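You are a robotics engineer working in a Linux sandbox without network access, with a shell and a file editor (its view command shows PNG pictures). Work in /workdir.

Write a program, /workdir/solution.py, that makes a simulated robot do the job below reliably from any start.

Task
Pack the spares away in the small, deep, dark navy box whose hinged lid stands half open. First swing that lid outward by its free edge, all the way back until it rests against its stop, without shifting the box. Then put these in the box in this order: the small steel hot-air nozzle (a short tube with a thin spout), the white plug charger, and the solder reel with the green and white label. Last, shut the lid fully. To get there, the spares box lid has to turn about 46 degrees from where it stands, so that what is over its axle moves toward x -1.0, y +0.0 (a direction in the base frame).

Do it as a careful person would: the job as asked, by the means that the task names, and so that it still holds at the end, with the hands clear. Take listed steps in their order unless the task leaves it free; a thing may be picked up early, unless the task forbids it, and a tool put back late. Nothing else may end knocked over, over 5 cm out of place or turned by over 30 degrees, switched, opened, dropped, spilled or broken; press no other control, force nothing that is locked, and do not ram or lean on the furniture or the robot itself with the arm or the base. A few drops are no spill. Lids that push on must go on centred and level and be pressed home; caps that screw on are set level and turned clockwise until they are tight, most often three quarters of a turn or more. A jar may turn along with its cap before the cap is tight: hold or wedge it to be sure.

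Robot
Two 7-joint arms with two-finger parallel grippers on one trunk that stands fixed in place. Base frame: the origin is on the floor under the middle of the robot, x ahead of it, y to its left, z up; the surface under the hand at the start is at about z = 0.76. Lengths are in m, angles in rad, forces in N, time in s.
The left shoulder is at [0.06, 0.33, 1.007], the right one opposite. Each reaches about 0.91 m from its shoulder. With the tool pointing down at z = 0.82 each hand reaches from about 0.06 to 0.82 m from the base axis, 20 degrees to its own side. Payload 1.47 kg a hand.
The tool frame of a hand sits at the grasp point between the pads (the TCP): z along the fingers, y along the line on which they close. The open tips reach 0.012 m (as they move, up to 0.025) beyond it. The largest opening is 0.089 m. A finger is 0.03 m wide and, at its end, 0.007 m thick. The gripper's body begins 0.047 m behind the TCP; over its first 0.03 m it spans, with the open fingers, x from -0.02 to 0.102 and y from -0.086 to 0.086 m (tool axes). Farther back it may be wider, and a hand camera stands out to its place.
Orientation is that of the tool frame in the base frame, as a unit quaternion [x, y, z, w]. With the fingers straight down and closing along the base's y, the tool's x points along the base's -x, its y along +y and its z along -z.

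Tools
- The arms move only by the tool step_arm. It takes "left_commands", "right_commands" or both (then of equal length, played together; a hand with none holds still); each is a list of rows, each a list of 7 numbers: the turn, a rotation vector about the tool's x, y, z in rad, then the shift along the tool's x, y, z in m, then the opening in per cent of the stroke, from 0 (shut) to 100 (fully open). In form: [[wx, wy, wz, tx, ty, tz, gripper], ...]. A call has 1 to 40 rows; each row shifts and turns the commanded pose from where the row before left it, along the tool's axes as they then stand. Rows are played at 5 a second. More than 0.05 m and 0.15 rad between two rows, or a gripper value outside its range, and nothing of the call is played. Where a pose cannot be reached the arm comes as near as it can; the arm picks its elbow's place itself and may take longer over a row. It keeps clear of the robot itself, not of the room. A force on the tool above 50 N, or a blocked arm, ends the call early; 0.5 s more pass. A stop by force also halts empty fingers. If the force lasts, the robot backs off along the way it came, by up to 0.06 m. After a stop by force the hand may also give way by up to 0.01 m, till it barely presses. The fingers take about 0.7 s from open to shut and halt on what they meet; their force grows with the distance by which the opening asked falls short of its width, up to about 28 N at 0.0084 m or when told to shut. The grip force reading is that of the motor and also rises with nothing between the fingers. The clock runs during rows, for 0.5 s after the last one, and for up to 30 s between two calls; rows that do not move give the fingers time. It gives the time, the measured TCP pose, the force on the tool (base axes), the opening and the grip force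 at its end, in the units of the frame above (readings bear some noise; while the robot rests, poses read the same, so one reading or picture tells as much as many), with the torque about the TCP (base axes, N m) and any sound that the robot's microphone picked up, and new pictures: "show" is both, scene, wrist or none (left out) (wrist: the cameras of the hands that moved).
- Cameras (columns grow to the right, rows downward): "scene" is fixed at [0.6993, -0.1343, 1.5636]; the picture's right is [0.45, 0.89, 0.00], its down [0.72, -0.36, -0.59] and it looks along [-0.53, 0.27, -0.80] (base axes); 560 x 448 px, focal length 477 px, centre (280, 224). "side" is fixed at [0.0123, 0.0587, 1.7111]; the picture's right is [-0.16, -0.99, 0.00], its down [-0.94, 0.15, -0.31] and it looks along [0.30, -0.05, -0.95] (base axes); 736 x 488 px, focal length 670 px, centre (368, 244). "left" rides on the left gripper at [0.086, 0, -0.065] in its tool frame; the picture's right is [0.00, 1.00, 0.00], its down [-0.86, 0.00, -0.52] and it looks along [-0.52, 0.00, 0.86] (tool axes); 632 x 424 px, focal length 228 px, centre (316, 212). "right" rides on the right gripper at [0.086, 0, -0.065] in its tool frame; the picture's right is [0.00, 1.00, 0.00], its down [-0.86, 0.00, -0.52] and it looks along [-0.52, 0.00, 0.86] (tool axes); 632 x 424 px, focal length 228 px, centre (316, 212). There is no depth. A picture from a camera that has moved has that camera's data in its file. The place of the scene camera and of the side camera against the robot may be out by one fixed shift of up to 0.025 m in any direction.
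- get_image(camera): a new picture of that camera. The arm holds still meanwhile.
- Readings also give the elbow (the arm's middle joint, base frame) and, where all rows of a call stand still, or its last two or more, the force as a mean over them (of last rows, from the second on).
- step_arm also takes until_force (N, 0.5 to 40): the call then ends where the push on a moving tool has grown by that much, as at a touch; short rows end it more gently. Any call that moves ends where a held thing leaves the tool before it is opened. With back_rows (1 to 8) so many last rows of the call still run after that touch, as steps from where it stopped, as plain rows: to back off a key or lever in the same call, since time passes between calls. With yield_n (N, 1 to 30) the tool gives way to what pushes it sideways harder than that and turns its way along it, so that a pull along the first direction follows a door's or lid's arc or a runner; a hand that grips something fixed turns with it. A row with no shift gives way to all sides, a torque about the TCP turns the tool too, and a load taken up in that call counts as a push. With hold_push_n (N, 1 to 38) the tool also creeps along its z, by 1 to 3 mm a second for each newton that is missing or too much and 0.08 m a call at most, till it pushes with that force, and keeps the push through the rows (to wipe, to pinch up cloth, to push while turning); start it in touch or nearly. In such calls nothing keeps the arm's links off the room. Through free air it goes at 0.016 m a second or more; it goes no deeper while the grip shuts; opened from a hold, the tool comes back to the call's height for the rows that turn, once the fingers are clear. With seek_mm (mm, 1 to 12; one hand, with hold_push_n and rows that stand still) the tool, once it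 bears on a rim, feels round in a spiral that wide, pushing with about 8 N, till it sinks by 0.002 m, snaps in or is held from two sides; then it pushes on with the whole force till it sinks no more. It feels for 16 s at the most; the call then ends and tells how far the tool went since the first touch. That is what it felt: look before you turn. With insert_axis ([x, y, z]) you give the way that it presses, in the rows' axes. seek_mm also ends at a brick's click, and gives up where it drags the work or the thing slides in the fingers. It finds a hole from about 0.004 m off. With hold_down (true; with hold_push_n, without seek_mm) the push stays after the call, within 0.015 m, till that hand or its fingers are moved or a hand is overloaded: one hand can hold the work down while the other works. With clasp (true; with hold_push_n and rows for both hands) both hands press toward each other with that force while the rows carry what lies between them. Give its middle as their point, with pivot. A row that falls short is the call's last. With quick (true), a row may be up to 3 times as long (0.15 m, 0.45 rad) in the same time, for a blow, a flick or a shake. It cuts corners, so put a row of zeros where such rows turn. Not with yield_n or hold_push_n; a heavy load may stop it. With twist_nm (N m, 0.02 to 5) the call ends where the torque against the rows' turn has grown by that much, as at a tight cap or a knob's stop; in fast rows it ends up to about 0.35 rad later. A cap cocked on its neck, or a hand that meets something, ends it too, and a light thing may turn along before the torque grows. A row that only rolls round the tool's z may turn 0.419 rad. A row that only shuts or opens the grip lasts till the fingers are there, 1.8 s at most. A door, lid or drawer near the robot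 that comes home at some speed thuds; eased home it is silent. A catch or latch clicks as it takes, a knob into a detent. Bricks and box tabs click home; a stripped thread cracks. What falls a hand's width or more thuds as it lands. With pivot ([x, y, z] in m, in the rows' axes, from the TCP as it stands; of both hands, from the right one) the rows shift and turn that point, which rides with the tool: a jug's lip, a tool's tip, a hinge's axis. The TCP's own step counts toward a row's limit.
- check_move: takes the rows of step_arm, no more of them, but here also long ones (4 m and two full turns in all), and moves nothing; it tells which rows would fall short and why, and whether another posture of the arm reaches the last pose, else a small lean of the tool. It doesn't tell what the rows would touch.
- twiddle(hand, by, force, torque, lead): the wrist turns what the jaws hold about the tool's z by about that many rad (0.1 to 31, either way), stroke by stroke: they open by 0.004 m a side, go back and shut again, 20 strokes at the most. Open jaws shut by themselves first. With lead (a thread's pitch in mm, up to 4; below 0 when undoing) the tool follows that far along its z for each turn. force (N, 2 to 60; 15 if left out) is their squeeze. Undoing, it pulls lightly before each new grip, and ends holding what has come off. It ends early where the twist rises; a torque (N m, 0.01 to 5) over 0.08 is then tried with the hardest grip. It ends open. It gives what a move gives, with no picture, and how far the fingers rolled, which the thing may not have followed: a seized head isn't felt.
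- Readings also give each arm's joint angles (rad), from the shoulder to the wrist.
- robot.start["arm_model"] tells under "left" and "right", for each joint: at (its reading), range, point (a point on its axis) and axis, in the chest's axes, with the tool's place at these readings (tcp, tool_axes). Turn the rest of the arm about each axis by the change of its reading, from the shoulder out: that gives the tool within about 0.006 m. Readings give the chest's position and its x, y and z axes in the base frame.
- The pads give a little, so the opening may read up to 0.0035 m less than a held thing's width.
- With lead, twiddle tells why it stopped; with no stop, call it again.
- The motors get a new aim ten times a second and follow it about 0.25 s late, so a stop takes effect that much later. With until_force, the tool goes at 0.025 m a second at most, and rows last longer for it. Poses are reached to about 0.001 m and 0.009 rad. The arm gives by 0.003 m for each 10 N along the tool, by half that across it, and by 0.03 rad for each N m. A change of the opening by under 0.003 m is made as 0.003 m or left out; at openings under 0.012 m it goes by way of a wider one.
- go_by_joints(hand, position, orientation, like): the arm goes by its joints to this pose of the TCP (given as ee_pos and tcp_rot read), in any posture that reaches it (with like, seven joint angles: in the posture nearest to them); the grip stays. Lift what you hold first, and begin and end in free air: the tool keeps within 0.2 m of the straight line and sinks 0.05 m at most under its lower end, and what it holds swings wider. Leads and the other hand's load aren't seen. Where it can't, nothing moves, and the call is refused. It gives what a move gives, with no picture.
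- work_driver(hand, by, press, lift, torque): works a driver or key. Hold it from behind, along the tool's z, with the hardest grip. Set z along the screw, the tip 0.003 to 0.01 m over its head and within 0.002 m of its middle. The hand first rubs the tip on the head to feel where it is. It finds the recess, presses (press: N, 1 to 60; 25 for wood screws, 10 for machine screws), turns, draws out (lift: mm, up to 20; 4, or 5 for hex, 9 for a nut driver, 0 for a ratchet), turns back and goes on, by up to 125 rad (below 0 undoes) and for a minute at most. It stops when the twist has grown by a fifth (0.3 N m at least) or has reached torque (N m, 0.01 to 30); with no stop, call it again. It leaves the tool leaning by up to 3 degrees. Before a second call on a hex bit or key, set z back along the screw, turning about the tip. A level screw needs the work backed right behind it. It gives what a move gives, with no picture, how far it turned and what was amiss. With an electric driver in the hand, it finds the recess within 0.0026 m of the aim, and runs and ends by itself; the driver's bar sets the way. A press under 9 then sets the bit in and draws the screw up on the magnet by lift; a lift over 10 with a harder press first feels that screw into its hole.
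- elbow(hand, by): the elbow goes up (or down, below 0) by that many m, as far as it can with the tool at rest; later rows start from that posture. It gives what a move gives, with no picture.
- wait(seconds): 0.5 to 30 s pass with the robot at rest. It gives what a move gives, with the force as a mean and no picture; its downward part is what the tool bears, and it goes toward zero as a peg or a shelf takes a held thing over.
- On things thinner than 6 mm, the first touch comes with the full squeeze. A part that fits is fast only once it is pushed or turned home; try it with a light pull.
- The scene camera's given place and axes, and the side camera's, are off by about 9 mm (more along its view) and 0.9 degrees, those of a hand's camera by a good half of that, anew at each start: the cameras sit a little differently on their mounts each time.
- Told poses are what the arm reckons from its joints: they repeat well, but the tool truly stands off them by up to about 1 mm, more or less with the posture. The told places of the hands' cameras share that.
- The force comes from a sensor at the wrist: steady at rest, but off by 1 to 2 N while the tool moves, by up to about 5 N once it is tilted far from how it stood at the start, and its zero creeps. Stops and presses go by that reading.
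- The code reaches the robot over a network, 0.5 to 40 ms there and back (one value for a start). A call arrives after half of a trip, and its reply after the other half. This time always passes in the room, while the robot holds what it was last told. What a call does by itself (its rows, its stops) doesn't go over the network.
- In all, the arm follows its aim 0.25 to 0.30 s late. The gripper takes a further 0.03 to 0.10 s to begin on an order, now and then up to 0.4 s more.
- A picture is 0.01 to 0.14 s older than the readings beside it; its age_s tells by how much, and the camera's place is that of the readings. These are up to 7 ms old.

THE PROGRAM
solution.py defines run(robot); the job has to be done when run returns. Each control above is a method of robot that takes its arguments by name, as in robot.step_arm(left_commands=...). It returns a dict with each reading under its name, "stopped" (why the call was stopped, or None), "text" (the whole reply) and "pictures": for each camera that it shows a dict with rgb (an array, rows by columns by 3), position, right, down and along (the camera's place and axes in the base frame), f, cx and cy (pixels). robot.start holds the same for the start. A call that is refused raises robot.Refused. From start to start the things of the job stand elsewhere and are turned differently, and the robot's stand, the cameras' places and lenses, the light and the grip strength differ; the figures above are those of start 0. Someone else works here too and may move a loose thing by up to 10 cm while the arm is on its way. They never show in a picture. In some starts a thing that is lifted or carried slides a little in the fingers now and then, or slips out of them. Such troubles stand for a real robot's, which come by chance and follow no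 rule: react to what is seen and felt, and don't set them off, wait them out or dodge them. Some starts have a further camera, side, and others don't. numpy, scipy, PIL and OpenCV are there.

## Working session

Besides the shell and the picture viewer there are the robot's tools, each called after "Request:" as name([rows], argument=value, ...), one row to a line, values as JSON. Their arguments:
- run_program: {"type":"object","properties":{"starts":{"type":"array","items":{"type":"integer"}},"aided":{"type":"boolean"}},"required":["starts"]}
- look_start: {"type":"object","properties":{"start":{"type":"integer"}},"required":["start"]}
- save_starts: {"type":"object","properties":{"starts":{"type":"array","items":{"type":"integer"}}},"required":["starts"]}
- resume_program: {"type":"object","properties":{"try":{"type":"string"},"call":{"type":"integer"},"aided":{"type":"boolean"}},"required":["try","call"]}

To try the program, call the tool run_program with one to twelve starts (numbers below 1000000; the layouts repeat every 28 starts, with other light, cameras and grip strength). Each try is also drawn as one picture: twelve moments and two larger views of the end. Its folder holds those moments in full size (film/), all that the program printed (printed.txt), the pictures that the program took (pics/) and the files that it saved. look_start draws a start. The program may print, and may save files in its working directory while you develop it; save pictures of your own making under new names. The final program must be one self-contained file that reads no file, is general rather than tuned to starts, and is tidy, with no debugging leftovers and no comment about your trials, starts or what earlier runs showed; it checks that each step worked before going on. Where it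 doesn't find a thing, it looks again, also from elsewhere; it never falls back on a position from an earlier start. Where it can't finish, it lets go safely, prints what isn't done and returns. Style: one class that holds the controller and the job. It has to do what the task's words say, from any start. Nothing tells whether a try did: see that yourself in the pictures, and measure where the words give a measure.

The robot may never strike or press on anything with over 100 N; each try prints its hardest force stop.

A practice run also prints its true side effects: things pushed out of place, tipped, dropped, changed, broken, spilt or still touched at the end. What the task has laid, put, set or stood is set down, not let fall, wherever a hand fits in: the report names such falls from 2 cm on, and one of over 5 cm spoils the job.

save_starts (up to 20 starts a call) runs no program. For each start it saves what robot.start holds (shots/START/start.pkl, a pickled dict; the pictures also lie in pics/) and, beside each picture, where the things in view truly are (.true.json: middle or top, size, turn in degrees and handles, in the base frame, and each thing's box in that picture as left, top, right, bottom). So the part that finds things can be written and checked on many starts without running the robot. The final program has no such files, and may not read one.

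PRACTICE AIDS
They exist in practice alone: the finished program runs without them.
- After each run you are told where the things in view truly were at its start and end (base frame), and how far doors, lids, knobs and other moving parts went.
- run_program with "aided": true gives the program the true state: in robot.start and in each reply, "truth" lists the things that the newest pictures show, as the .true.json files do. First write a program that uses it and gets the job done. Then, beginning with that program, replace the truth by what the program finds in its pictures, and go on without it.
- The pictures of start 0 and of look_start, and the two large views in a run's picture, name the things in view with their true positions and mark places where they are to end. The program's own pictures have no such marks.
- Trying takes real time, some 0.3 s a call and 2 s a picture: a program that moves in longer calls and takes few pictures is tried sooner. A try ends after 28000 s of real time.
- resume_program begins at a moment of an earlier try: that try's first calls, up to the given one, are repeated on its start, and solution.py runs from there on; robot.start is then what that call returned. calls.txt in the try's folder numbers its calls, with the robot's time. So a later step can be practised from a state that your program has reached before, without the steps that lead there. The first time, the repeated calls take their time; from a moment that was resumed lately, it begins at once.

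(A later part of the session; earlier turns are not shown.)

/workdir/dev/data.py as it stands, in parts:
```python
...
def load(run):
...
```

Request:
run_program(starts=[30,32,37,39,40,41,42,43,44,45,46,47], aided=true)

```text
start 30: the program ran to its end; ended at 257 s after 146 calls; force stops 0; side effects: none; picture: runs/028_start30/film.png
truly, at the start (base frame, m): spares box lid middle [0.437, -0.004, 0.877], turned to 53.8 degrees (shut 0.0, open 100.0); spare hot-air nozzle middle [0.423, 0.221, 0.777], turned 100.0 degrees; navy spares box middle [0.425, -0.023, 0.797], turned -32.0 degrees; plug charger middle [0.419, 0.132, 0.772], turned 116.0 degrees; solder reel middle [0.253, -0.06, 0.772], turned 41.0 degrees; soldering station plug middle [0.59, -0.242, 0.91], turned 0.0 degrees; soldering station cord middle [0.571, -0.279, 0.795]; soldering station middle [0.566, -0.405, 0.802], turned 90.0 degrees
truly, at the end (base frame, m): spares box lid middle [0.426, -0.023, 0.838], turned to -0.0 degrees (shut 0.0, open 100.0); spare hot-air nozzle middle [0.453, -0.054, 0.781], turned -95.0 degrees; navy spares box middle [0.426, -0.023, 0.797], turned -32.0 degrees; plug charger middle [0.426, -0.029, 0.776], turned -87.0 degrees; solder reel middle [0.425, -0.025, 0.8], turned 55.0 degrees; soldering station middle [0.566, -0.405, 0.802], turned 90.0 degrees; soldering station cord middle [0.571, -0.279, 0.795]
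truly, parts that move: spares box lid turns from 0 (shut) to 100 (open) degrees: 53.8 at the start, -0 to 100 on the way, -0 at the end; tool case lid turns from 0 (shut) to 105 (open) degrees: -0 at the start, -0 to -0 on the way, -0 at the end; side cutters arm turns from 0 (shut) to 26 (open) degrees: -0 at the start, -0 to -0 on the way, -0 at the end; iron power switch turns from -12 (shut) to 12 (open) degrees: -12 at the start, -12 to -12 on the way, -12 at the end; iron temperature knob turns from 0 (shut) to 270 (open) degrees: 0 at the start, 0 to 0 on the way, 0 at the end

start 32: the program ran to its end; ended at 261 s after 145 calls; force stops 0; side effects: none; picture: runs/028_start32/film.png
truly, at the start (base frame, m): spares box lid middle [0.503, 0.142, 0.877], turned to 53.8 degrees (shut 0.0, open 100.0); spare hot-air nozzle middle [0.351, 0.245, 0.777], turned 138.0 degrees; navy spares box middle [0.525, 0.135, 0.797], turned 72.0 degrees; plug charger middle [0.424, 0.192, 0.772], turned 80.0 degrees; solder reel middle [0.384, -0.08, 0.772], turned 92.0 degrees; soldering station cord middle [0.621, -0.279, 0.795]; opened phone housing middle [0.64, 0.18, 0.753], turned 170.0 degrees
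truly, at the end (base frame, m): spares box lid middle [0.525, 0.135, 0.838], turned to -0.0 degrees (shut 0.0, open 100.0); spare hot-air nozzle middle [0.548, 0.164, 0.781], turned -54.0 degrees; navy spares box middle [0.525, 0.135, 0.797], turned 72.0 degrees; plug charger middle [0.513, 0.13, 0.776], turned -155.0 degrees; solder reel middle [0.523, 0.133, 0.8], turned 123.0 degrees; soldering station middle [0.616, -0.405, 0.802], turned 90.0 degrees
truly, parts that move: spares box lid turns from 0 (shut) to 100 (open) degrees: 53.8 at the start, -0 to 100 on the way, -0 at the end; tool case lid turns from 0 (shut) to 105 (open) degrees: -0 at the start, -0 to -0 on the way, -0 at the end; iron power switch turns from -12 (shut) to 12 (open) degrees: -12 at the start, -12 to -12 on the way, -12 at the end

start 37: the program ran to its end; ended at 264 s after 155 calls; force stops 0; side effects: none; picture: runs/028_start37/film.png
truly, at the start (base frame, m): spares box lid middle [0.4, -0.04, 0.877], turned to 53.8 degrees (shut 0.0, open 100.0); spare hot-air nozzle middle [0.251, -0.073, 0.777], turned -165.0 degrees; navy spares box middle [0.398, -0.018, 0.797], turned -174.0 degrees; plug charger middle [0.287, 0.208, 0.772], turned 140.0 degrees; solder reel middle [0.459, -0.115, 0.772], turned 9.0 degrees; soldering station plug middle [0.54, -0.242, 0.91], turned 0.0 degrees; soldering station cord middle [0.521, -0.279, 0.795]; orange keypad flex middle [0.536, 0.159, 0.753], turned 162.0 degrees; opened phone housing middle [0.54, 0.18, 0.753], turned 170.0 degrees; soldering station middle [0.516, -0.405, 0.802], turned 90.0 degrees
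truly, at the end (base frame, m): spares box lid middle [0.4, -0.032, 0.841], turned to 3.1 degrees (shut 0.0, open 100.0); spare hot-air nozzle middle [0.435, -0.013, 0.781], turned 172.0 degrees; navy spares box middle [0.4, -0.032, 0.797], turned -174.0 degrees; plug charger middle [0.393, -0.044, 0.776], turned -123.0 degrees; solder reel middle [0.379, -0.331, 0.772], turned -111.0 degrees; soldering station middle [0.516, -0.405, 0.802], turned 90.0 degrees; soldering station plug middle [0.54, -0.242, 0.91], turned 0.0 degrees; brass wool tip cleaner middle [0.5, -0.505, 0.778], turned 90.0 degrees; soldering station cord middle [0.521, -0.279, 0.795]; soldering iron cord middle [0.567, -0.629, 0.769]
truly, parts that move: spares box lid turns from 0 (shut) to 100 (open) degrees: 53.8 at the start, 3.1 to 100 on the way, 3.1 at the end; tool case lid turns from 0 (shut) to 105 (open) degrees: -0 at the start, -0 to -0 on the way, -0 at the end; iron power switch turns from -12 (shut) to 12 (open) degrees: -12 at the start, -12 to -12 on the way, -12 at the end; side cutters arm turns from 0 (shut) to 26 (open) degrees: -0 at the start, -0 to -0 on the way, -0 at the end
Setback (pack the reel): the reel slipped out of the fingers
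Setback (pack the reel): the right hand did not get there (stopped in row 4 (right hand): the force on the tool changed by as much as was asked; the commanded p
Setback (pack the reel): the lid has fallen shut
NOT DONE: pack the reel, shut the lid

start 39: the program ran to its end; ended at 340 s after 198 calls; force stops 0; side effects: none; picture: runs/028_start39/film.png
truly, at the start (base frame, m): spares box lid middle [0.275, -0.083, 0.877], turned to 53.8 degrees (shut 0.0, open 100.0); spare hot-air nozzle middle [0.472, 0.158, 0.777], turned 28.0 degrees; navy spares box middle [0.296, -0.074, 0.797], turned 113.0 degrees; plug charger middle [0.316, 0.06, 0.772], turned 172.0 degrees; solder reel middle [0.414, -0.157, 0.772], turned 104.0 degrees; soldering station plug middle [0.59, -0.292, 0.91], turned 0.0 degrees; orange keypad flex middle [0.586, 0.108, 0.753], turned 162.0 degrees; opened phone housing middle [0.59, 0.13, 0.753], turned 170.0 degrees; soldering station cord middle [0.571, -0.329, 0.795]
truly, at the end (base frame, m): spares box lid middle [0.296, -0.073, 0.838], turned to -0.0 degrees (shut 0.0, open 100.0); spare hot-air nozzle middle [0.321, -0.101, 0.781], turned -6.0 degrees; navy spares box middle [0.296, -0.074, 0.797], turned 113.0 degrees; plug charger middle [0.282, -0.068, 0.776], turned 163.0 degrees; solder reel middle [0.294, -0.071, 0.8], turned 133.0 degrees; soldering station plug middle [0.59, -0.292, 0.91], turned 0.0 degrees; soldering station middle [0.566, -0.455, 0.802], turned 90.0 degrees; brass wool tip cleaner middle [0.55, -0.555, 0.778], turned 90.0 degrees; iron power switch middle [0.625, -0.419, 0.812], turned to -12.0 degrees (shut -12.0, open 12.0); soldering station cord middle [0.571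, -0.329, 0.795]; iron temperature knob middle [0.628, -0.479, 0.792], turned to 0.0 degrees (shut 0.0, open 270.0)
truly, parts that move: spares box lid turns from 0 (shut) to 100 (open) degrees: 53.8 at the start, -0 to 100 on the way, -0 at the end; iron power switch turns from -12 (shut) to 12 (open) degrees: -12 at the start, -12 to -12 on the way, -12 at the end; iron temperature knob turns from 0 (shut) to 270 (open) degrees: 0 at the start, 0 to 0 on the way, 0 at the end; tool case lid turns from 0 (shut) to 105 (open) degrees: -0 at the start, -0 to -0 on the way, -0 at the end; side cutters arm turns from 0 (shut) to 26 (open) degrees: -0 at the start, -0 to -0 on the way, -0 at the end
Setback (pack the nozzle): the nozzle slipped out of the fingers
Setback (pack the nozzle): the fingers did not close on the nozzle

start 40: the program ran to its end; ended at 309 s after 193 calls; force stops 0; side effects: none; picture: runs/028_start40/film.png
truly, at the start (base frame, m): spares box lid middle [0.499, 0.07, 0.877], turned to 53.8 degrees (shut 0.0, open 100.0); spare hot-air nozzle middle [0.293, 0.044, 0.777], turned 140.0 degrees; navy spares box middle [0.477, 0.065, 0.797], turned -77.0 degrees; plug charger middle [0.31, 0.162, 0.772], turned 125.0 degrees; solder reel middle [0.258, -0.083, 0.772], turned -79.0 degrees; soldering station plug middle [0.59, -0.242, 0.91], turned 0.0 degrees; soldering station cord middle [0.571, -0.279, 0.795]
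truly, at the end (base frame, m): spares box lid middle [0.478, 0.064, 0.838], turned to -0.0 degrees (shut 0.0, open 100.0); spare hot-air nozzle middle [0.474, 0.026, 0.781], turned 155.0 degrees; navy spares box middle [0.479, 0.064, 0.797], turned -77.0 degrees; plug charger middle [0.487, 0.075, 0.776], turned 53.0 degrees; solder reel middle [0.481, 0.066, 0.8], turned -50.0 degrees; soldering station middle [0.566, -0.405, 0.802], turned 90.0 degrees; soldering station plug middle [0.59, -0.242, 0.91], turned 0.0 degrees; brass wool tip cleaner middle [0.55, -0.505, 0.778], turned 90.0 degrees; soldering station cord middle [0.571, -0.279, 0.795]
truly, parts that move: spares box lid turns from 0 (shut) to 100 (open) degrees: 53.8 at the start, -0 to 100 on the way, -0 at the end; tool case lid turns from 0 (shut) to 105 (open) degrees: -0 at the start, -0 to -0 on the way, -0 at the end; side cutters arm turns from 0 (shut) to 26 (open) degrees: -0 at the start, -0 to -0 on the way, -0 at the end; iron power switch turns from -12 (shut) to 12 (open) degrees: -12 at the start, -12 to -12 on the way, -12 at the end; iron temperature knob turns from 0 (shut) to 270 (open) degrees: 0 at the start, 0 to 0 on the way, 0 at the end
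Setback (pack the nozzle): the nozzle seemed to have moved
Setback (pack the charger): the box seemed to have moved

start 41: the program ran to its end; ended at 288 s after 175 calls; force stops 0; side effects: none; picture: runs/028_start41/film.png
truly, at the start (base frame, m): spares box lid middle [0.617, 0.042, 0.877], turned to 53.8 degrees (shut 0.0, open 100.0); spare hot-air nozzle middle [0.494, 0.21, 0.777], turned -105.0 degrees; navy spares box middle [0.634, 0.027, 0.797], turned 49.0 degrees; plug charger middle [0.701, 0.228, 0.772], turned 39.0 degrees; solder reel middle [0.701, -0.204, 0.772], turned 103.0 degrees
truly, at the end (base frame, m): spares box lid middle [0.636, 0.028, 0.838], turned to -0.0 degrees (shut 0.0, open 100.0); spare hot-air nozzle middle [0.621, -0.009, 0.781], turned -104.0 degrees; navy spares box middle [0.635, 0.029, 0.797], turned 49.0 degrees; plug charger middle [0.64, 0.024, 0.776], turned -76.0 degrees; solder reel middle [0.638, 0.031, 0.8], turned -178.0 degrees
truly, parts that move: spares box lid turns from 0 (shut) to 100 (open) degrees: 53.8 at the start, -0 to 100 on the way, -0 at the end; tool case lid turns from 0 (shut) to 105 (open) degrees: -0 at the start, -0 to -0 on the way, -0 at the end; iron power switch turns from -12 (shut) to 12 (open) degrees: -12 at the start, -12 to -12 on the way, -12 at the end; iron temperature knob turns from 0 (shut) to 270 (open) degrees: 0 at the start, 0 to 0 on the way, 0 at the end; side cutters arm turns from 0 (shut) to 26 (open) degrees: -0 at the start, -0 to -0 on the way, -0 at the end
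Setback (pack the charger): the charger seemed to have moved

start 42: the program ran to its end; ended at 956 s after 467 calls; force stops 0; side effects: nozzle spare on the floor; picture: runs/028_start42/film.png
truly, at the start (base frame, m): spares box lid middle [0.466, -0.089, 0.877], turned to 53.8 degrees (shut 0.0, open 100.0); spare hot-air nozzle middle [0.383, 0.148, 0.777], turned -113.0 degrees; navy spares box middle [0.462, -0.067, 0.797], turned -170.0 degrees; plug charger middle [0.558, 0.083, 0.772], turned -81.0 degrees; solder reel middle [0.402, -0.172, 0.772], turned -119.0 degrees; soldering station plug middle [0.64, -0.292, 0.91], turned 0.0 degrees; orange keypad flex middle [0.636, 0.109, 0.753], turned 162.0 degrees; opened phone housing middle [0.64, 0.13, 0.753], turned 170.0 degrees; soldering station cord middle [0.621, -0.329, 0.795]
truly, at the end (base frame, m): spares box lid middle [0.473, -0.128, 0.884], turned to 100.0 degrees (shut 0.0, open 100.0); spare hot-air nozzle middle [0.534, 0.254, 0.009], turned 54.0 degrees; navy spares box middle [0.462, -0.067, 0.797], turned -170.0 degrees; plug charger middle [0.558, 0.083, 0.772], turned -81.0 degrees; solder reel middle [0.402, -0.172, 0.772], turned -119.0 degrees; soldering station middle [0.616, -0.455, 0.802], turned 90.0 degrees
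truly, parts that move: spares box lid turns from 0 (shut) to 100 (open) degrees: 53.8 at the start, 53.8 to 100 on the way, 100 at the end; tool case lid turns from 0 (shut) to 105 (open) degrees: -0 at the start, -0 to -0 on the way, -0 at the end; iron temperature knob turns from 0 (shut) to 270 (open) degrees: 0 at the start, 0 to 0 on the way, 0 at the end; side cutters arm turns from 0 (shut) to 26 (open) degrees: -0 at the start, -0 to -0 on the way, -0 at the end; iron power switch turns from -12 (shut) to 12 (open) degrees: -12 at the start, -12 to -12 on the way, -12 at the end; syringe plunger slides from 0 (shut) to 45 (open) mm: 0 at the start, 0 to 0 on the way, 0 at the end
Setback (pack the nozzle): the nozzle slipped out of the fingers
Setback (pack the nozzle): the nozzle is not to be seen
NOT DONE: pack the nozzle, pack the charger, pack the reel, shut the lid

start 43: the program ran to its end; ended at 256 s after 144 calls; force stops 0; side effects: none; picture: runs/028_start43/film.png
truly, at the start (base frame, m): spares box lid middle [0.384, -0.024, 0.877], turned to 53.8 degrees (shut 0.0, open 100.0); spare hot-air nozzle middle [0.328, 0.075, 0.777], turned 109.0 degrees; navy spares box middle [0.404, -0.035, 0.797], turned 61.0 degrees; plug charger middle [0.305, 0.148, 0.772], turned -103.0 degrees; solder reel middle [0.294, -0.011, 0.772], turned 93.0 degrees; soldering station plug middle [0.54, -0.292, 0.91], turned 0.0 degrees; soldering station cord middle [0.521, -0.329, 0.795]; orange keypad flex middle [0.536, 0.109, 0.753], turned 162.0 degrees; opened phone housing middle [0.54, 0.13, 0.753], turned 170.0 degrees
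truly, at the end (base frame, m): spares box lid middle [0.404, -0.035, 0.838], turned to -0.0 degrees (shut 0.0, open 100.0); spare hot-air nozzle middle [0.433, -0.011, 0.781], turned 79.0 degrees; navy spares box middle [0.404, -0.035, 0.797], turned 61.0 degrees; plug charger middle [0.391, -0.039, 0.776], turned -169.0 degrees; solder reel middle [0.398, -0.036, 0.8], turned -59.0 degrees; soldering station plug middle [0.54, -0.292, 0.91], turned 0.0 degrees; soldering station middle [0.516, -0.455, 0.802], turned 90.0 degrees; brass wool tip cleaner middle [0.5, -0.555, 0.778], turned 90.0 degrees; soldering station cord middle [0.521, -0.329, 0.795]
truly, parts that move: spares box lid turns from 0 (shut) to 100 (open) degrees: 53.8 at the start, -0 to 100 on the way, -0 at the end; tool case lid turns from 0 (shut) to 105 (open) degrees: -0 at the start, -0 to -0 on the way, -0 at the end; iron power switch turns from -12 (shut) to 12 (open) degrees: -12 at the start, -12 to -12 on the way, -12 at the end

start 44: the program ran to its end; ended at 304 s after 175 calls; force stops 0; side effects: none; picture: runs/028_start44/film.png
truly, at the start (base frame, m): spares box lid middle [0.424, 0.14, 0.877], turned to 53.8 degrees (shut 0.0, open 100.0); spare hot-air nozzle middle [0.297, -0.076, 0.777], turned 155.0 degrees; navy spares box middle [0.43, 0.162, 0.797], turned 164.0 degrees; plug charger middle [0.271, 0.188, 0.772], turned 163.0 degrees; solder reel middle [0.402, -0.131, 0.772], turned 56.0 degrees; soldering station plug middle [0.59, -0.242, 0.91], turned 0.0 degrees; opened phone housing middle [0.59, 0.18, 0.753], turned 170.0 degrees; orange keypad flex middle [0.586, 0.159, 0.753], turned 162.0 degrees; soldering station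 cord middle [0.571, -0.279, 0.795]
truly, at the end (base frame, m): spares box lid middle [0.431, 0.162, 0.838], turned to -0.0 degrees (shut 0.0, open 100.0); spare hot-air nozzle middle [0.468, 0.164, 0.781], turned -16.0 degrees; navy spares box middle [0.431, 0.161, 0.797], turned 163.0 degrees; plug charger middle [0.431, 0.17, 0.776], turned 33.0 degrees; solder reel middle [0.426, 0.163, 0.8], turned 90.0 degrees; soldering station middle [0.566, -0.405, 0.802], turned 90.0 degrees; soldering station plug middle [0.59, -0.242, 0.91], turned 0.0 degrees; brass wool tip cleaner middle [0.55, -0.505, 0.778], turned 90.0 degrees; iron power switch middle [0.626, -0.369, 0.812], turned to -12.0 degrees (shut -12.0, open 12.0); iron temperature knob middle [0.628, -0.429, 0.792], turned to 0.0 degrees (shut 0.0, open 270.0); soldering station cord middle [0.571, -0.279, 0.795]
truly, parts that move: spares box lid turns from 0 (shut) to 100 (open) degrees: 53.8 at the start, -0 to 100 on the way, -0 at the end; iron power switch turns from -12 (shut) to 12 (open) degrees: -12 at the start, -12 to -12 on the way, -12 at the end; iron temperature knob turns from 0 (shut) to 270 (open) degrees: 0 at the start, 0 to 0 on the way, 0 at the end; tool case lid turns from 0 (shut) to 105 (open) degrees: -0 at the start, -0 to -0 on the way, -0 at the end
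Setback (pack the nozzle): the nozzle seemed to have moved

start 45: the program ran to its end; ended at 293 s after 175 calls; force stops 0; side effects: none; picture: runs/028_start45/film.png
truly, at the start (base frame, m): spares box lid middle [0.384, -0.048, 0.877], turned to 53.8 degrees (shut 0.0, open 100.0); spare hot-air nozzle middle [0.29, 0.12, 0.777], turned -126.0 degrees; navy spares box middle [0.373, -0.028, 0.797], turned -150.0 degrees; plug charger middle [0.457, 0.167, 0.772], turned 101.0 degrees; solder reel middle [0.382, -0.169, 0.772], turned -96.0 degrees; soldering station plug middle [0.59, -0.242, 0.91], turned 0.0 degrees; orange keypad flex middle [0.586, 0.158, 0.753], turned 162.0 degrees; opened phone housing middle [0.59, 0.18, 0.753], turned 170.0 degrees; soldering station cord middle [0.571, -0.279, 0.795]
truly, at the end (base frame, m): spares box lid middle [0.375, -0.026, 0.838], turned to -0.0 degrees (shut 0.0, open 100.0); spare hot-air nozzle middle [0.339, -0.031, 0.781], turned 35.0 degrees; navy spares box middle [0.376, -0.026, 0.797], turned -150.0 degrees; plug charger middle [0.389, -0.031, 0.776], turned -21.0 degrees; solder reel middle [0.378, -0.026, 0.8], turned 174.0 degrees; soldering station middle [0.566, -0.405, 0.802], turned 90.0 degrees; brass wool tip cleaner middle [0.55, -0.505, 0.778], turned 90.0 degrees; soldering station cord middle [0.571, -0.279, 0.795]
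truly, parts that move: spares box lid turns from 0 (shut) to 100 (open) degrees: 53.8 at the start, -0 to 100 on the way, -0 at the end; tool case lid turns from 0 (shut) to 105 (open) degrees: -0 at the start, -0 to -0 on the way, -0 at the end; iron power switch turns from -12 (shut) to 12 (open) degrees: -12 at the start, -12 to -12 on the way, -12 at the end; side cutters arm turns from 0 (shut) to 26 (open) degrees: -0 at the start, -0 to -0 on the way, -0 at the end
Setback (pack the nozzle): the nozzle seemed to have moved

start 46: the program ran to its end; ended at 462 s after 260 calls; force stops 0; side effects: none; picture: runs/028_start46/film.png
truly, at the start (base frame, m): spares box lid middle [0.395, -0.015, 0.877], turned to 53.8 degrees (shut 0.0, open 100.0); spare hot-air nozzle middle [0.498, 0.006, 0.777], turned -155.0 degrees; navy spares box middle [0.38, 0.002, 0.797], turned -137.0 degrees; plug charger middle [0.268, 0.214, 0.772], turned -167.0 degrees; solder reel middle [0.484, -0.197, 0.772], turned -62.0 degrees; soldering station plug middle [0.59, -0.242, 0.91], turned 0.0 degrees; soldering station cord middle [0.571, -0.279, 0.795]
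truly, at the end (base frame, m): spares box lid middle [0.381, 0.003, 0.838], turned to -0.0 degrees (shut 0.0, open 100.0); spare hot-air nozzle middle [0.347, -0.012, 0.781], turned 73.0 degrees; navy spares box middle [0.381, 0.003, 0.797], turned -137.0 degrees; plug charger middle [0.391, 0.004, 0.776], turned -7.0 degrees; solder reel middle [0.382, 0.004, 0.8], turned -46.0 degrees; soldering station middle [0.566, -0.405, 0.802], turned 90.0 degrees; soldering station cord middle [0.571, -0.279, 0.795]
truly, parts that move: spares box lid turns from 0 (shut) to 100 (open) degrees: 53.8 at the start, -0 to 100 on the way, -0 at the end; tool case lid turns from 0 (shut) to 105 (open) degrees: -0 at the start, -0 to -0 on the way, -0 at the end; iron power switch turns from -12 (shut) to 12 (open) degrees: -12 at the start, -12 to -12 on the way, -12 at the end; side cutters arm turns from 0 (shut) to 26 (open) degrees: -0 at the start, -0 to -0 on the way, -0 at the end; iron temperature knob turns from 0 (shut) to 270 (open) degrees: 0 at the start, 0 to 0 on the way, 0 at the end
Setback (pack the nozzle): the nozzle slipped out of the fingers
Setback (pack the nozzle): the nozzle is not in the box yet
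Setback (pack the reel): the reel slipped out of the fingers

start 47: the program ran to its end; ended at 288 s after 171 calls; force stops 0; side effects: none; picture: runs/028_start47/film.png
truly, at the start (base frame, m): spares box lid middle [0.368, 0.016, 0.877], turned to 53.8 degrees (shut 0.0, open 100.0); spare hot-air nozzle middle [0.459, 0.01, 0.777], turned -30.0 degrees; navy spares box middle [0.36, -0.005, 0.797], turned -21.0 degrees; plug charger middle [0.211, 0.115, 0.772], turned 174.0 degrees; solder reel middle [0.386, -0.163, 0.772], turned -124.0 degrees; soldering station plug middle [0.54, -0.242, 0.91], turned 0.0 degrees; orange keypad flex middle [0.536, 0.159, 0.753], turned 162.0 degrees; opened phone housing middle [0.54, 0.18, 0.753], turned 170.0 degrees; soldering station cord middle [0.521, -0.279, 0.795]
truly, at the end (base frame, m): spares box lid middle [0.361, -0.004, 0.838], turned to -0.0 degrees (shut 0.0, open 100.0); spare hot-air nozzle middle [0.329, -0.025, 0.781], turned -103.0 degrees; navy spares box middle [0.361, -0.003, 0.797], turned -21.0 degrees; plug charger middle [0.374, 0.001, 0.776], turned 29.0 degrees; solder reel middle [0.364, -0.005, 0.8], turned -100.0 degrees; soldering station middle [0.516, -0.405, 0.802], turned 90.0 degrees; soldering station plug middle [0.54, -0.242, 0.91], turned 0.0 degrees; brass wool tip cleaner middle [0.5, -0.505, 0.778], turned 90.0 degrees; soldering station cord middle [0.521, -0.279, 0.795]; soldering iron cord middle [0.567, -0.629, 0.769]
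truly, parts that move: spares box lid turns from 0 (shut) to 100 (open) degrees: 53.8 at the start, -0 to 100 on the way, -0 at the end; tool case lid turns from 0 (shut) to 105 (open) degrees: -0 at the start, -0 to -0 on the way, -0 at the end; iron power switch turns from -12 (shut) to 12 (open) degrees: -12 at the start, -12 to -12 on the way, -12 at the end; side cutters arm turns from 0 (shut) to 26 (open) degrees: -0 at the start, -0 to -0 on the way, -0 at the end; syringe plunger slides from 0 (shut) to 45 (open) mm: 0 at the start, 0 to 0 on the way, 0 at the end
Setback (pack the charger): the box seemed to have moved
```

```bash
cd /workdir; python dev/rep.py 028 | cut -c1-420; for r in 37:reel 39:nozzle 42:nozzle 46:nozzle; do echo == $r; python dev/story.py 028_start${r%:*} ${r#*:} | head -12 | cut -c1-130; done
```

```text
028_start30 charger tilt 10@79 charger tilt 0@87
028_start32 charger tilt 17@77 charger tilt 0@86
028_start37 {102 heard: thud} {102 pack/put_away/carry/rise stopped in row 10 (right hand): the held thing left the tool; the commanded pose is now the measured one} [(pack the reel): the reel slipped out of the fingers] [(pack the reel): the right hand did not get there (stopped in row 4 (right hand): the forc] BOX13@148set_down [(pack the reel): the lid has fallen shut] [(pack the reel): the lid has fallen shut] [(
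028_start39 {46 pack/put_away/carry/rise stopped in row 4 (right hand): the held thing left the tool; the commanded pose is now the measured one} [(pack the nozzle): the nozzle slipped out of the fingers] nozzle moved 59@64 [(pack the nozzle): the fingers did not close on the nozzle] charger tilt 8@131 charger tilt 0@139
028_start40 nozzle moved 58@44 [(pack the nozzle): the nozzle seemed to have moved] [(pack the charger): the box seemed to have moved]
028_start41 charger moved 63@71 [(pack the charger): the charger seemed to have moved] charger tilt 11@103 charger tilt 0@111 reel tilt 20@131 reel tilt 0@139
028_start42 [(pack the nozzle): the nozzle slipped out of the fingers] {47 pack/find/home_in/observe/use/park/fly/rise stopped in row 1 (right hand): the held thing left the tool; the commanded pose is now the measured one} nozzle tilt 90@52 nozzle tilt 22@73 {74 heard: thud} {74 pack/put_away/set_down/move stopped in row 10 (left hand): the held thing left the tool; the commanded pose is now the measured one} [(pack
028_start43 nozzle tilt 10@49 nozzle tilt 0@57 reel tilt 10@104 reel tilt 0@112
028_start44 nozzle moved 60@45 [(pack the nozzle): the nozzle seemed to have moved]
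028_start45 nozzle moved 82@43 [(pack the nozzle): the nozzle seemed to have moved]
028_start46 {46 heard: thud} {46 pack/put_away/carry/rise stopped in row 8 (right hand): the held thing left the tool; the commanded pose is now the measured one} [(pack the nozzle): the nozzle slipped out of the fingers] nozzle tilt 90@50 nozzle tilt 15@81 {86 left hand out of reach,approached as far as the arm can: row 10 (row 10: the ar} nozzle tilt 0@90 [(pack the nozzle): the nozzle is not in the box yet] {163 h
028_start47 nozzle tilt 20@49 nozzle tilt 0@57 [(pack the charger): the box seemed to have moved]
== 37:reel
4    true [0.459, -0.115, 0.772] 0
45 ack/pick/set_jaws r [ 0.246 -0.077  0.807] 0.0059 [30.  0.]  [ 0.46  -0.117  0.76 ] 0 0.95
51 put_away/set_down r [ 0.428 -0.003  0.811] 0.0059 [6. 0.] S [ 0.46  -0.117  0.76 ] 0 0.95
52 set_down/set_jaws r [ 0.428 -0.003  0.811] 0.0121 [6. 0.]  [ 0.46  -0.117  0.76 ] 0 0.95
73 ack/pick/set_jaws l [0.298 0.199 0.795] 0.0361 [-39.   0.]  [ 0.46  -0.117  0.76 ] 0 0.95
79 put_away/set_down l [ 0.399 -0.017  0.799] 0.0361 [57.  0.] S [ 0.46  -0.117  0.76 ] 0 0.95
80 set_down/set_jaws l [ 0.399 -0.017  0.799] 0.0407 [57.  0.]  [ 0.46  -0.117  0.76 ] 0 0.95
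101 ack/pick/set_jaws r [ 0.45  -0.126  0.788] 0.046 [-135.   30.]  [ 0.46  -0.117  0.76 ] 0 0.95
102 t_away/carry/rise r [ 0.363 -0.214  1.   ] 0.0121 [-135.   30.] S [ 0.46  -0.117  0.76 ] 0 0.95
# the reel slipped out of the fingers
106    true [0.378, -0.33, 0.772] 0
130 ck/pick/feel_down r [ 0.381 -0.33   0.779] 0.0693 [30. -0.] S [ 0.379 -0.331  0.76 ] 0 1.08
== 39:nozzle
4    true [0.472, 0.158, 0.777] 0
45 ack/pick/set_jaws r [0.47  0.163 0.807] 0.0061 [-60.   0.]  [0.472 0.158 0.76 ] 0 0.98
46 t_away/carry/rise r [0.47  0.162 0.9  ] 0.0 [-60.   0.] S [0.472 0.158 0.76 ] 0 0.98
# the nozzle slipped out of the fingers
51    true [0.467, 0.144, 0.777] 0
64    true [0.513, 0.181, 0.777] 0
66 ck/pick/feel_down l [0.464 0.148 0.785] 0.0299 [-30.  -0.] S [0.468 0.145 0.76 ] 0 1.03
68 ack/pick/set_jaws l [0.464 0.148 0.807] 0.0 [-30.   0.]  [0.468 0.145 0.76 ] 0 1.03
69 ack/pick/set_jaws l [0.464 0.148 0.807] 0.0299 [-30.   0.]  [0.468 0.145 0.76 ] 0 1.03
# the fingers did not close on the nozzle
97 ck/pick/feel_down l [0.509 0.184 0.785] 0.0299 [-30.   0.] S [0.513 0.181 0.76 ] 0 1.05
99 ack/pick/set_jaws l [0.509 0.184 0.807] 0.0054 [-30.   0.]  [0.513 0.181 0.76 ] 0 1.05
== 42:nozzle
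4    true [0.383, 0.148, 0.777] 0
45 ack/pick/set_jaws r [0.379 0.146 0.808] 0.006 [30. -0.]  [0.383 0.149 0.76 ] 0 0.94
# the nozzle slipped out of the fingers
47 use/park/fly/rise r [0.379 0.147 0.902] 0.0 [30. -0.] S [0.379 0.147 0.76 ] 0 0.94
52    true [0.382, 0.171, 0.772] 90
67 ck/pick/feel_down l [0.38  0.179 0.788] 0.046 [-79.  30.] S [0.379 0.191 0.76 ] 281 0.86
69 ack/pick/set_jaws l [0.382 0.179 0.792] 0.0228 [-79.  30.]  [0.379 0.191 0.76 ] 281 0.86
73    true [0.485, 0.114, 0.899] 22
74 way/set_down/move l [0.485 0.113 0.868] 0.0 [-120.  -45.] S [0.379 0.191 0.76 ] 281 0.86
# the nozzle slipped out of the fingers
78    true [0.534, 0.254, 0.009] 111
# the nozzle is not to be seen
== 46:nozzle
4    true [0.498, 0.006, 0.777] 0
45 ack/pick/set_jaws r [ 0.505 -0.     0.806] 0.006 [135. -10.]  [0.498 0.006 0.76 ] 0 0.91
46 t_away/carry/rise r [ 0.524 -0.02   0.96 ] 0.0 [135. -10.] S [0.498 0.006 0.76 ] 0 0.91
# the nozzle slipped out of the fingers
50    true [0.481, 0.039, 0.772] 90
75 ck/pick/feel_down l [0.49  0.04  0.794] 0.0464 [131.  30.] S [0.493 0.026 0.76 ] 131 0.83
77 ack/pick/set_jaws l [0.49  0.039 0.796] 0.0224 [131.  30.]  [0.493 0.026 0.76 ] 131 0.83
81    true [0.238, 0.079, 0.894] 15
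83 put_away/set_down l [0.314 0.123 0.789] 0.0224 [ 29. -45.] S [0.493 0.026 0.76 ] 131 0.83
84 set_down/set_jaws l [0.314 0.123 0.789] 0.0264 [ 29. -45.]  [0.493 0.026 0.76 ] 131 0.83
90    true [0.329, 0.131, 0.777] 0
# the nozzle is not in the box yet
```

View /workdir/runs/028_start37/film.png

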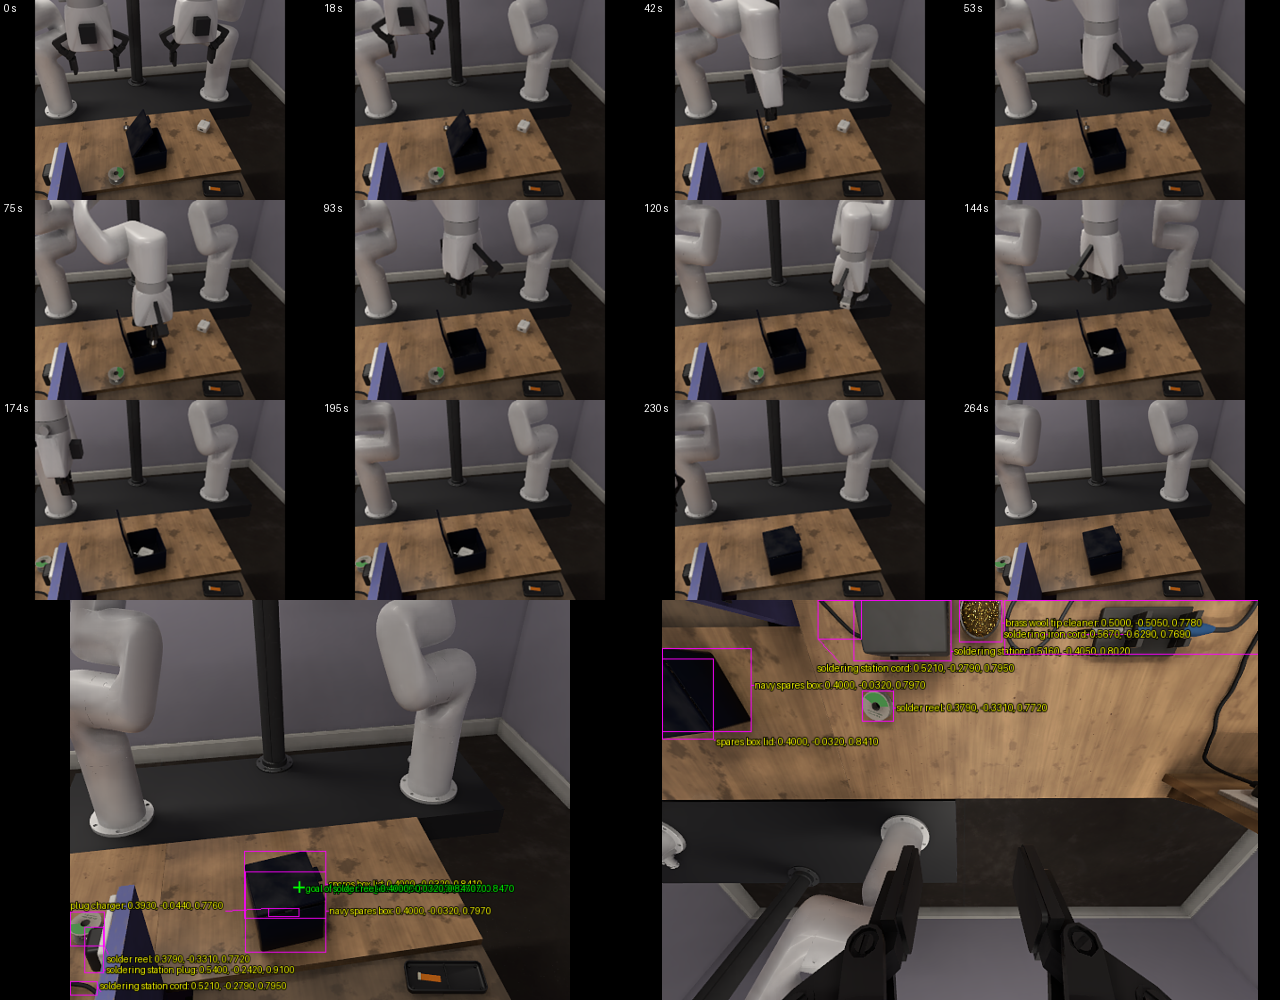

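```bash
cd /workdir; grep -E "^(1[23][0-9]|14[0-4]) " runs/028_start37/trace.txt | grep -v -E "PIC|wait" | sed -n 3,30p| cut -c1-210; python - <<'E'
import pickle,numpy as np
start,calls=pickle.load(open('/workdir/runs/028_start37/calls.pkl','rb'))
for i in range(120,150):
    n,kw,o=calls[i-1]
    if n=='get_image': print(i,[(t['name'][-6:],t['centre'],t.get('now')) for t in o['truth'] if t['name'] in('spares box lid','navy spares box','solder reel')])
E
grep -E "^(4[4-7]) " runs/028_start42/trace.txt | cut -c1-220
```

```text
126 t210.7 pack/pick/move right n5 [0.3818, -0.3293, 0.8274] gap 0.0693 F[0.0, 0.0, 0.4] q[0.0, -0.2, -0.0, 2.8, -0.0, 0.6, -0.5] el1.30 
129 t213.9 pack/pick/move right n8 [0.3815, -0.3295, 0.789] gap 0.0693 F[0.0, -0.4, 0.8] q[0.0, -0.1, -0.0, 2.8, -0.0, 0.5, -0.5] el1.30 
130 t215.5 pack/pick/feel_down right n6 [0.3814, -0.3297, 0.779] gap 0.0693 F[-0.3, -0.4, 1.1] q[0.0, -0.1, -0.0, 2.8, -0.0, 0.4, -0.5] el1.30 stopped in row 5 (right hand): the force on the tool changed by as 
131 t216.9 pack/pick/move right n4 [0.3814, -0.3297, 0.7885] gap 0.0693 F[0.1, -0.4, 0.2] q[0.0, -0.1, -0.0, 2.8, 0.0, 0.5, -0.5] el1.30 
132 t218.6 pack/pick/set_jaws right n1 [0.3818, -0.3297, 0.7885] gap 0.0464 F[-0.8, -0.7, 3.0] q[0.0, -0.1, -0.0, 2.8, 0.0, 0.5, -0.5] el1.30 
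133 t220.9 pack/put_away/carry/rise right n8 [0.3821, -0.3306, 0.9791] gap 0.0469 F[0.3, -0.4, -0.4] q[0.0, -0.5, -0.0, 2.5, -0.0, 1.2, -0.5] el1.29 
134 t224.1 pack/put_away/carry/move right n13 [0.3975, -0.0172, 0.9813] gap 0.0469 F[0.3, -0.2, -0.4] q[0.4, -0.0, 0.4, 2.1, 0.0, 1.1, -0.4] el1.30 
137 t226.5 pack/put_away/set_down/move right n29 [0.3981, -0.0178, 0.9739] gap 0.0469 F[0.2, -0.6, -0.1] q[0.4, -0.0, 0.4, 2.1, 0.0, 1.1, -0.4] el1.30 stopped in row 4 (right hand): the force on the tool change
138 t227.3 pack/put_away/put_back/carry/rise right n1 [0.3974, -0.0179, 0.9953] gap 0.0469 F[0.0, -0.3, -0.8] q[0.4, -0.1, 0.4, 2.0, 0.0, 1.2, -0.4] el1.30 
139 t230.5 pack/put_away/put_back/carry/move right n13 [0.382, -0.3298, 0.9943] gap 0.0469 F[0.1, -0.5, -0.4] q[0.0, -0.5, -0.0, 2.5, -0.0, 1.2, -0.5] el1.29 
140 t238.4 pack/put_away/put_back/set_down/move right n37 [0.3817, -0.3303, 0.8095] gap 0.0469 F[0.3, -0.3, -0.4] q[0.0, -0.2, -0.0, 2.8, -0.0, 0.6, -0.5] el1.31 
141 t239.7 pack/put_away/put_back/set_down right n9 [0.382, -0.3301, 0.8036] gap 0.0469 F[0.0, -0.4, -0.5] q[0.0, -0.2, -0.0, 2.8, -0.0, 0.5, -0.5] el1.31 stopped in row 4 (right hand): the force on the tool ch
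142 t240.8 pack/put_away/put_back/set_down right n7 [0.3824, -0.3301, 0.8031] gap 0.0469 F[-0.2, -0.5, 0.3] q[0.0, -0.2, -0.0, 2.8, -0.0, 0.5, -0.5] el1.31 stopped in row 3 (right hand): the force on the tool c
143 t241.8 pack/put_away/put_back/set_down/set_jaws right n1 [0.3815, -0.3299, 0.8031] gap 0.0513 F[-0.3, -0.3, 0.7] q[0.0, -0.2, -0.0, 2.8, -0.0, 0.5, -0.5] el1.30 
144 t243.6 pack/put_away/put_back/set_down/move right n6 [0.3812, -0.3301, 0.8589] gap 0.0513 F[-0.3, -0.3, -0.1] q[0.0, -0.3, -0.0, 2.7, -0.0, 0.8, -0.5] el1.30 
121 [('ox lid', [0.405, -0.081, 0.884], 100.0), ('es box', [0.398, -0.019, 0.797], None), ('r reel', [0.378, -0.33, 0.772], None)]
125 [('ox lid', [0.405, -0.081, 0.884], 100.0), ('es box', [0.398, -0.019, 0.797], None), ('r reel', [0.378, -0.33, 0.772], None)]
128 [('ox lid', [0.405, -0.081, 0.884], 100.0), ('es box', [0.398, -0.019, 0.797], None), ('r reel', [0.378, -0.33, 0.772], None)]
136 [('ox lid', [0.402, -0.058, 0.884], 74.1), ('es box', [0.398, -0.019, 0.797], None), ('r reel', [0.396, -0.021, 0.952], None)]
148 [('ox lid', [0.4, -0.032, 0.841], 3.1), ('es box', [0.4, -0.032, 0.797], None), ('r reel', [0.379, -0.331, 0.772], None)]
44 t69.1 pack/pick/move right n8 [0.3787, 0.1463, 0.8077] gap 0.0299 F[-0.1, -0.2, 0.2] q[1.0, 0.5, 0.0, 1.8, -0.0, 0.8, 0.5] el1.23 
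45 t70.2 pack/pick/set_jaws right n1 [0.3787, 0.1463, 0.8076] gap 0.0060 F[-0.4, -0.2, 0.2] q[1.0, 0.5, 0.0, 1.8, -0.0, 0.8, 0.5] el1.23 
46 t71.8 pack/put_away/carry/rise right n4 [0.3792, 0.1467, 0.9005] gap 0.0000 F[0.1, -0.4, 0.0] q[1.0, 0.4, 0.0, 1.7, -0.0, 1.0, 0.5] el1.26 
47 t72.3 pack/find/home_in/observe/use/park/fly/rise right n6 [0.3793, 0.1467, 0.902] gap 0.0000 F[-0.1, -0.6, -0.1] q[1.0, 0.4, 0.0, 1.7, -0.0, 1.0, 0.5] el1.26 stopped in row 1 (right hand): the held thing left the too
```

```bash
cd /workdir; for d in runs/028_* runs/019_*; do grep -E "carry/move" $d/trace.txt | sed -E 's/.*n([0-9]+) \[[^,]*, [^,]*, ([0-9.]*)\].*/\2/' | awk '{printf "%.2f ",$1}'; echo -n "| "; done; echo; python - <<'E'
import pickle,glob,numpy as np
from scipy.spatial.transform import Rotation as R
NM={'spare hot-air nozzle':'n','plug charger':'c','solder reel':'r'}
for d in sorted(glob.glob('/workdir/runs/028_*')+glob.glob('/workdir/runs/019_*')):
    start,calls=pickle.load(open(d+'/calls.pkl','rb')); out=[]
    for i,(n,kw,o) in enumerate(calls):
        if n=='get_image' and o['snap'] and o['snap']['held']:
            h=kw['camera']; s=calls[i-1][2]; p=np.array(s[h+'_ee_pos']); A=R.from_quat(s[h+'_tcp_rot']).as_matrix()
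            pts=np.concatenate(o['snap']['held']); 
            for t in o['truth']:
                if t['name'] in NM and np.linalg.norm(t['centre']-p)<.06:
                    mid=(pts.max(0)+pts.min(0))/2 if NM[t['name']]!='c' else o['snap']['held'][0].mean(0)
                    e=1e3*((t['centre']-p)@A-mid)
                    if abs(e[2])>2.5 or abs(e[0])>3.5: out.append('%s x%.0f z%.0f t%d'%(NM[t['name']],e[0],e[2],t['tilt']))
    if out: print(d[-11:],'; '.join(out))
E
```

```text
1.00 0.98 0.90 | 1.00 1.00 0.90 | 0.90 0.90 0.98 0.99 | 0.90 0.90 0.90 | 0.90 0.90 0.90 | 1.00 0.90 0.90 | 0.90 | 1.00 1.00 0.98 | 1.00 0.90 0.98 | 0.90 0.90 0.98 | 0.90 0.90 0.90 0.98 0.98 | 0.90 0.98 0.90 | 0.92 1.00 0.90 | 0.90 1.00 1.00 0.90 | 0.92 1.00 0.90 | 1.00 0.90 0.90 | 0.90 0.90 1.03 | 0.90 0.90 0.98 | 0.92 0.90 0.98 | 1.00 0.94 0.90 | 1.00 1.00 0.90 | 0.90 1.03 1.03 1.03 0.90 0.98 | 0.90 0.90 0.98 | 0.90 0.90 0.90 | 
019_start28 c x-11 z-1 t16
019_start29 c x-10 z3 t20
019_start30 c x11 z-2 t10
019_start31 c x10 z-1 t10
019_start32 n x14 z4 t123; n x4 z0 t91; n x4 z1 t91; n x4 z0 t91; n x5 z1 t91
019_start33 c x-9 z-2 t0
019_start34 c x-10 z-2 t0
019_start35 c x-10 z-1 t0
019_start36 c x-9 z-2 t0
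019_start37 n x4 z-1 t7; n x4 z-3 t23; n x4 z-0 t18; n x5 z2 t16; n x5 z1 t16; n x5 z2 t23; n x5 z3 t19; n x5 z3 t19; n x4 z4 t17; c x-10 z4 t4
019_start38 c x-8 z0 t0
019_start39 c x-10 z-0 t6
028_start30 c x9 z-2 t10
028_start32 c x-8 z-1 t17
028_start37 c x-9 z-1 t0; r x-1 z13 t4
028_start39 c x-10 z-1 t8
028_start40 c x-10 z-0 t0
028_start41 c x9 z-0 t11
028_start42 n x8 z3 t22
028_start43 c x-9 z-1 t0
028_start44 c x10 z-1 t1
028_start45 c x-9 z0 t0
028_start46 c x-6 z-0 t0
028_start47 c x-9 z-1 t0
```

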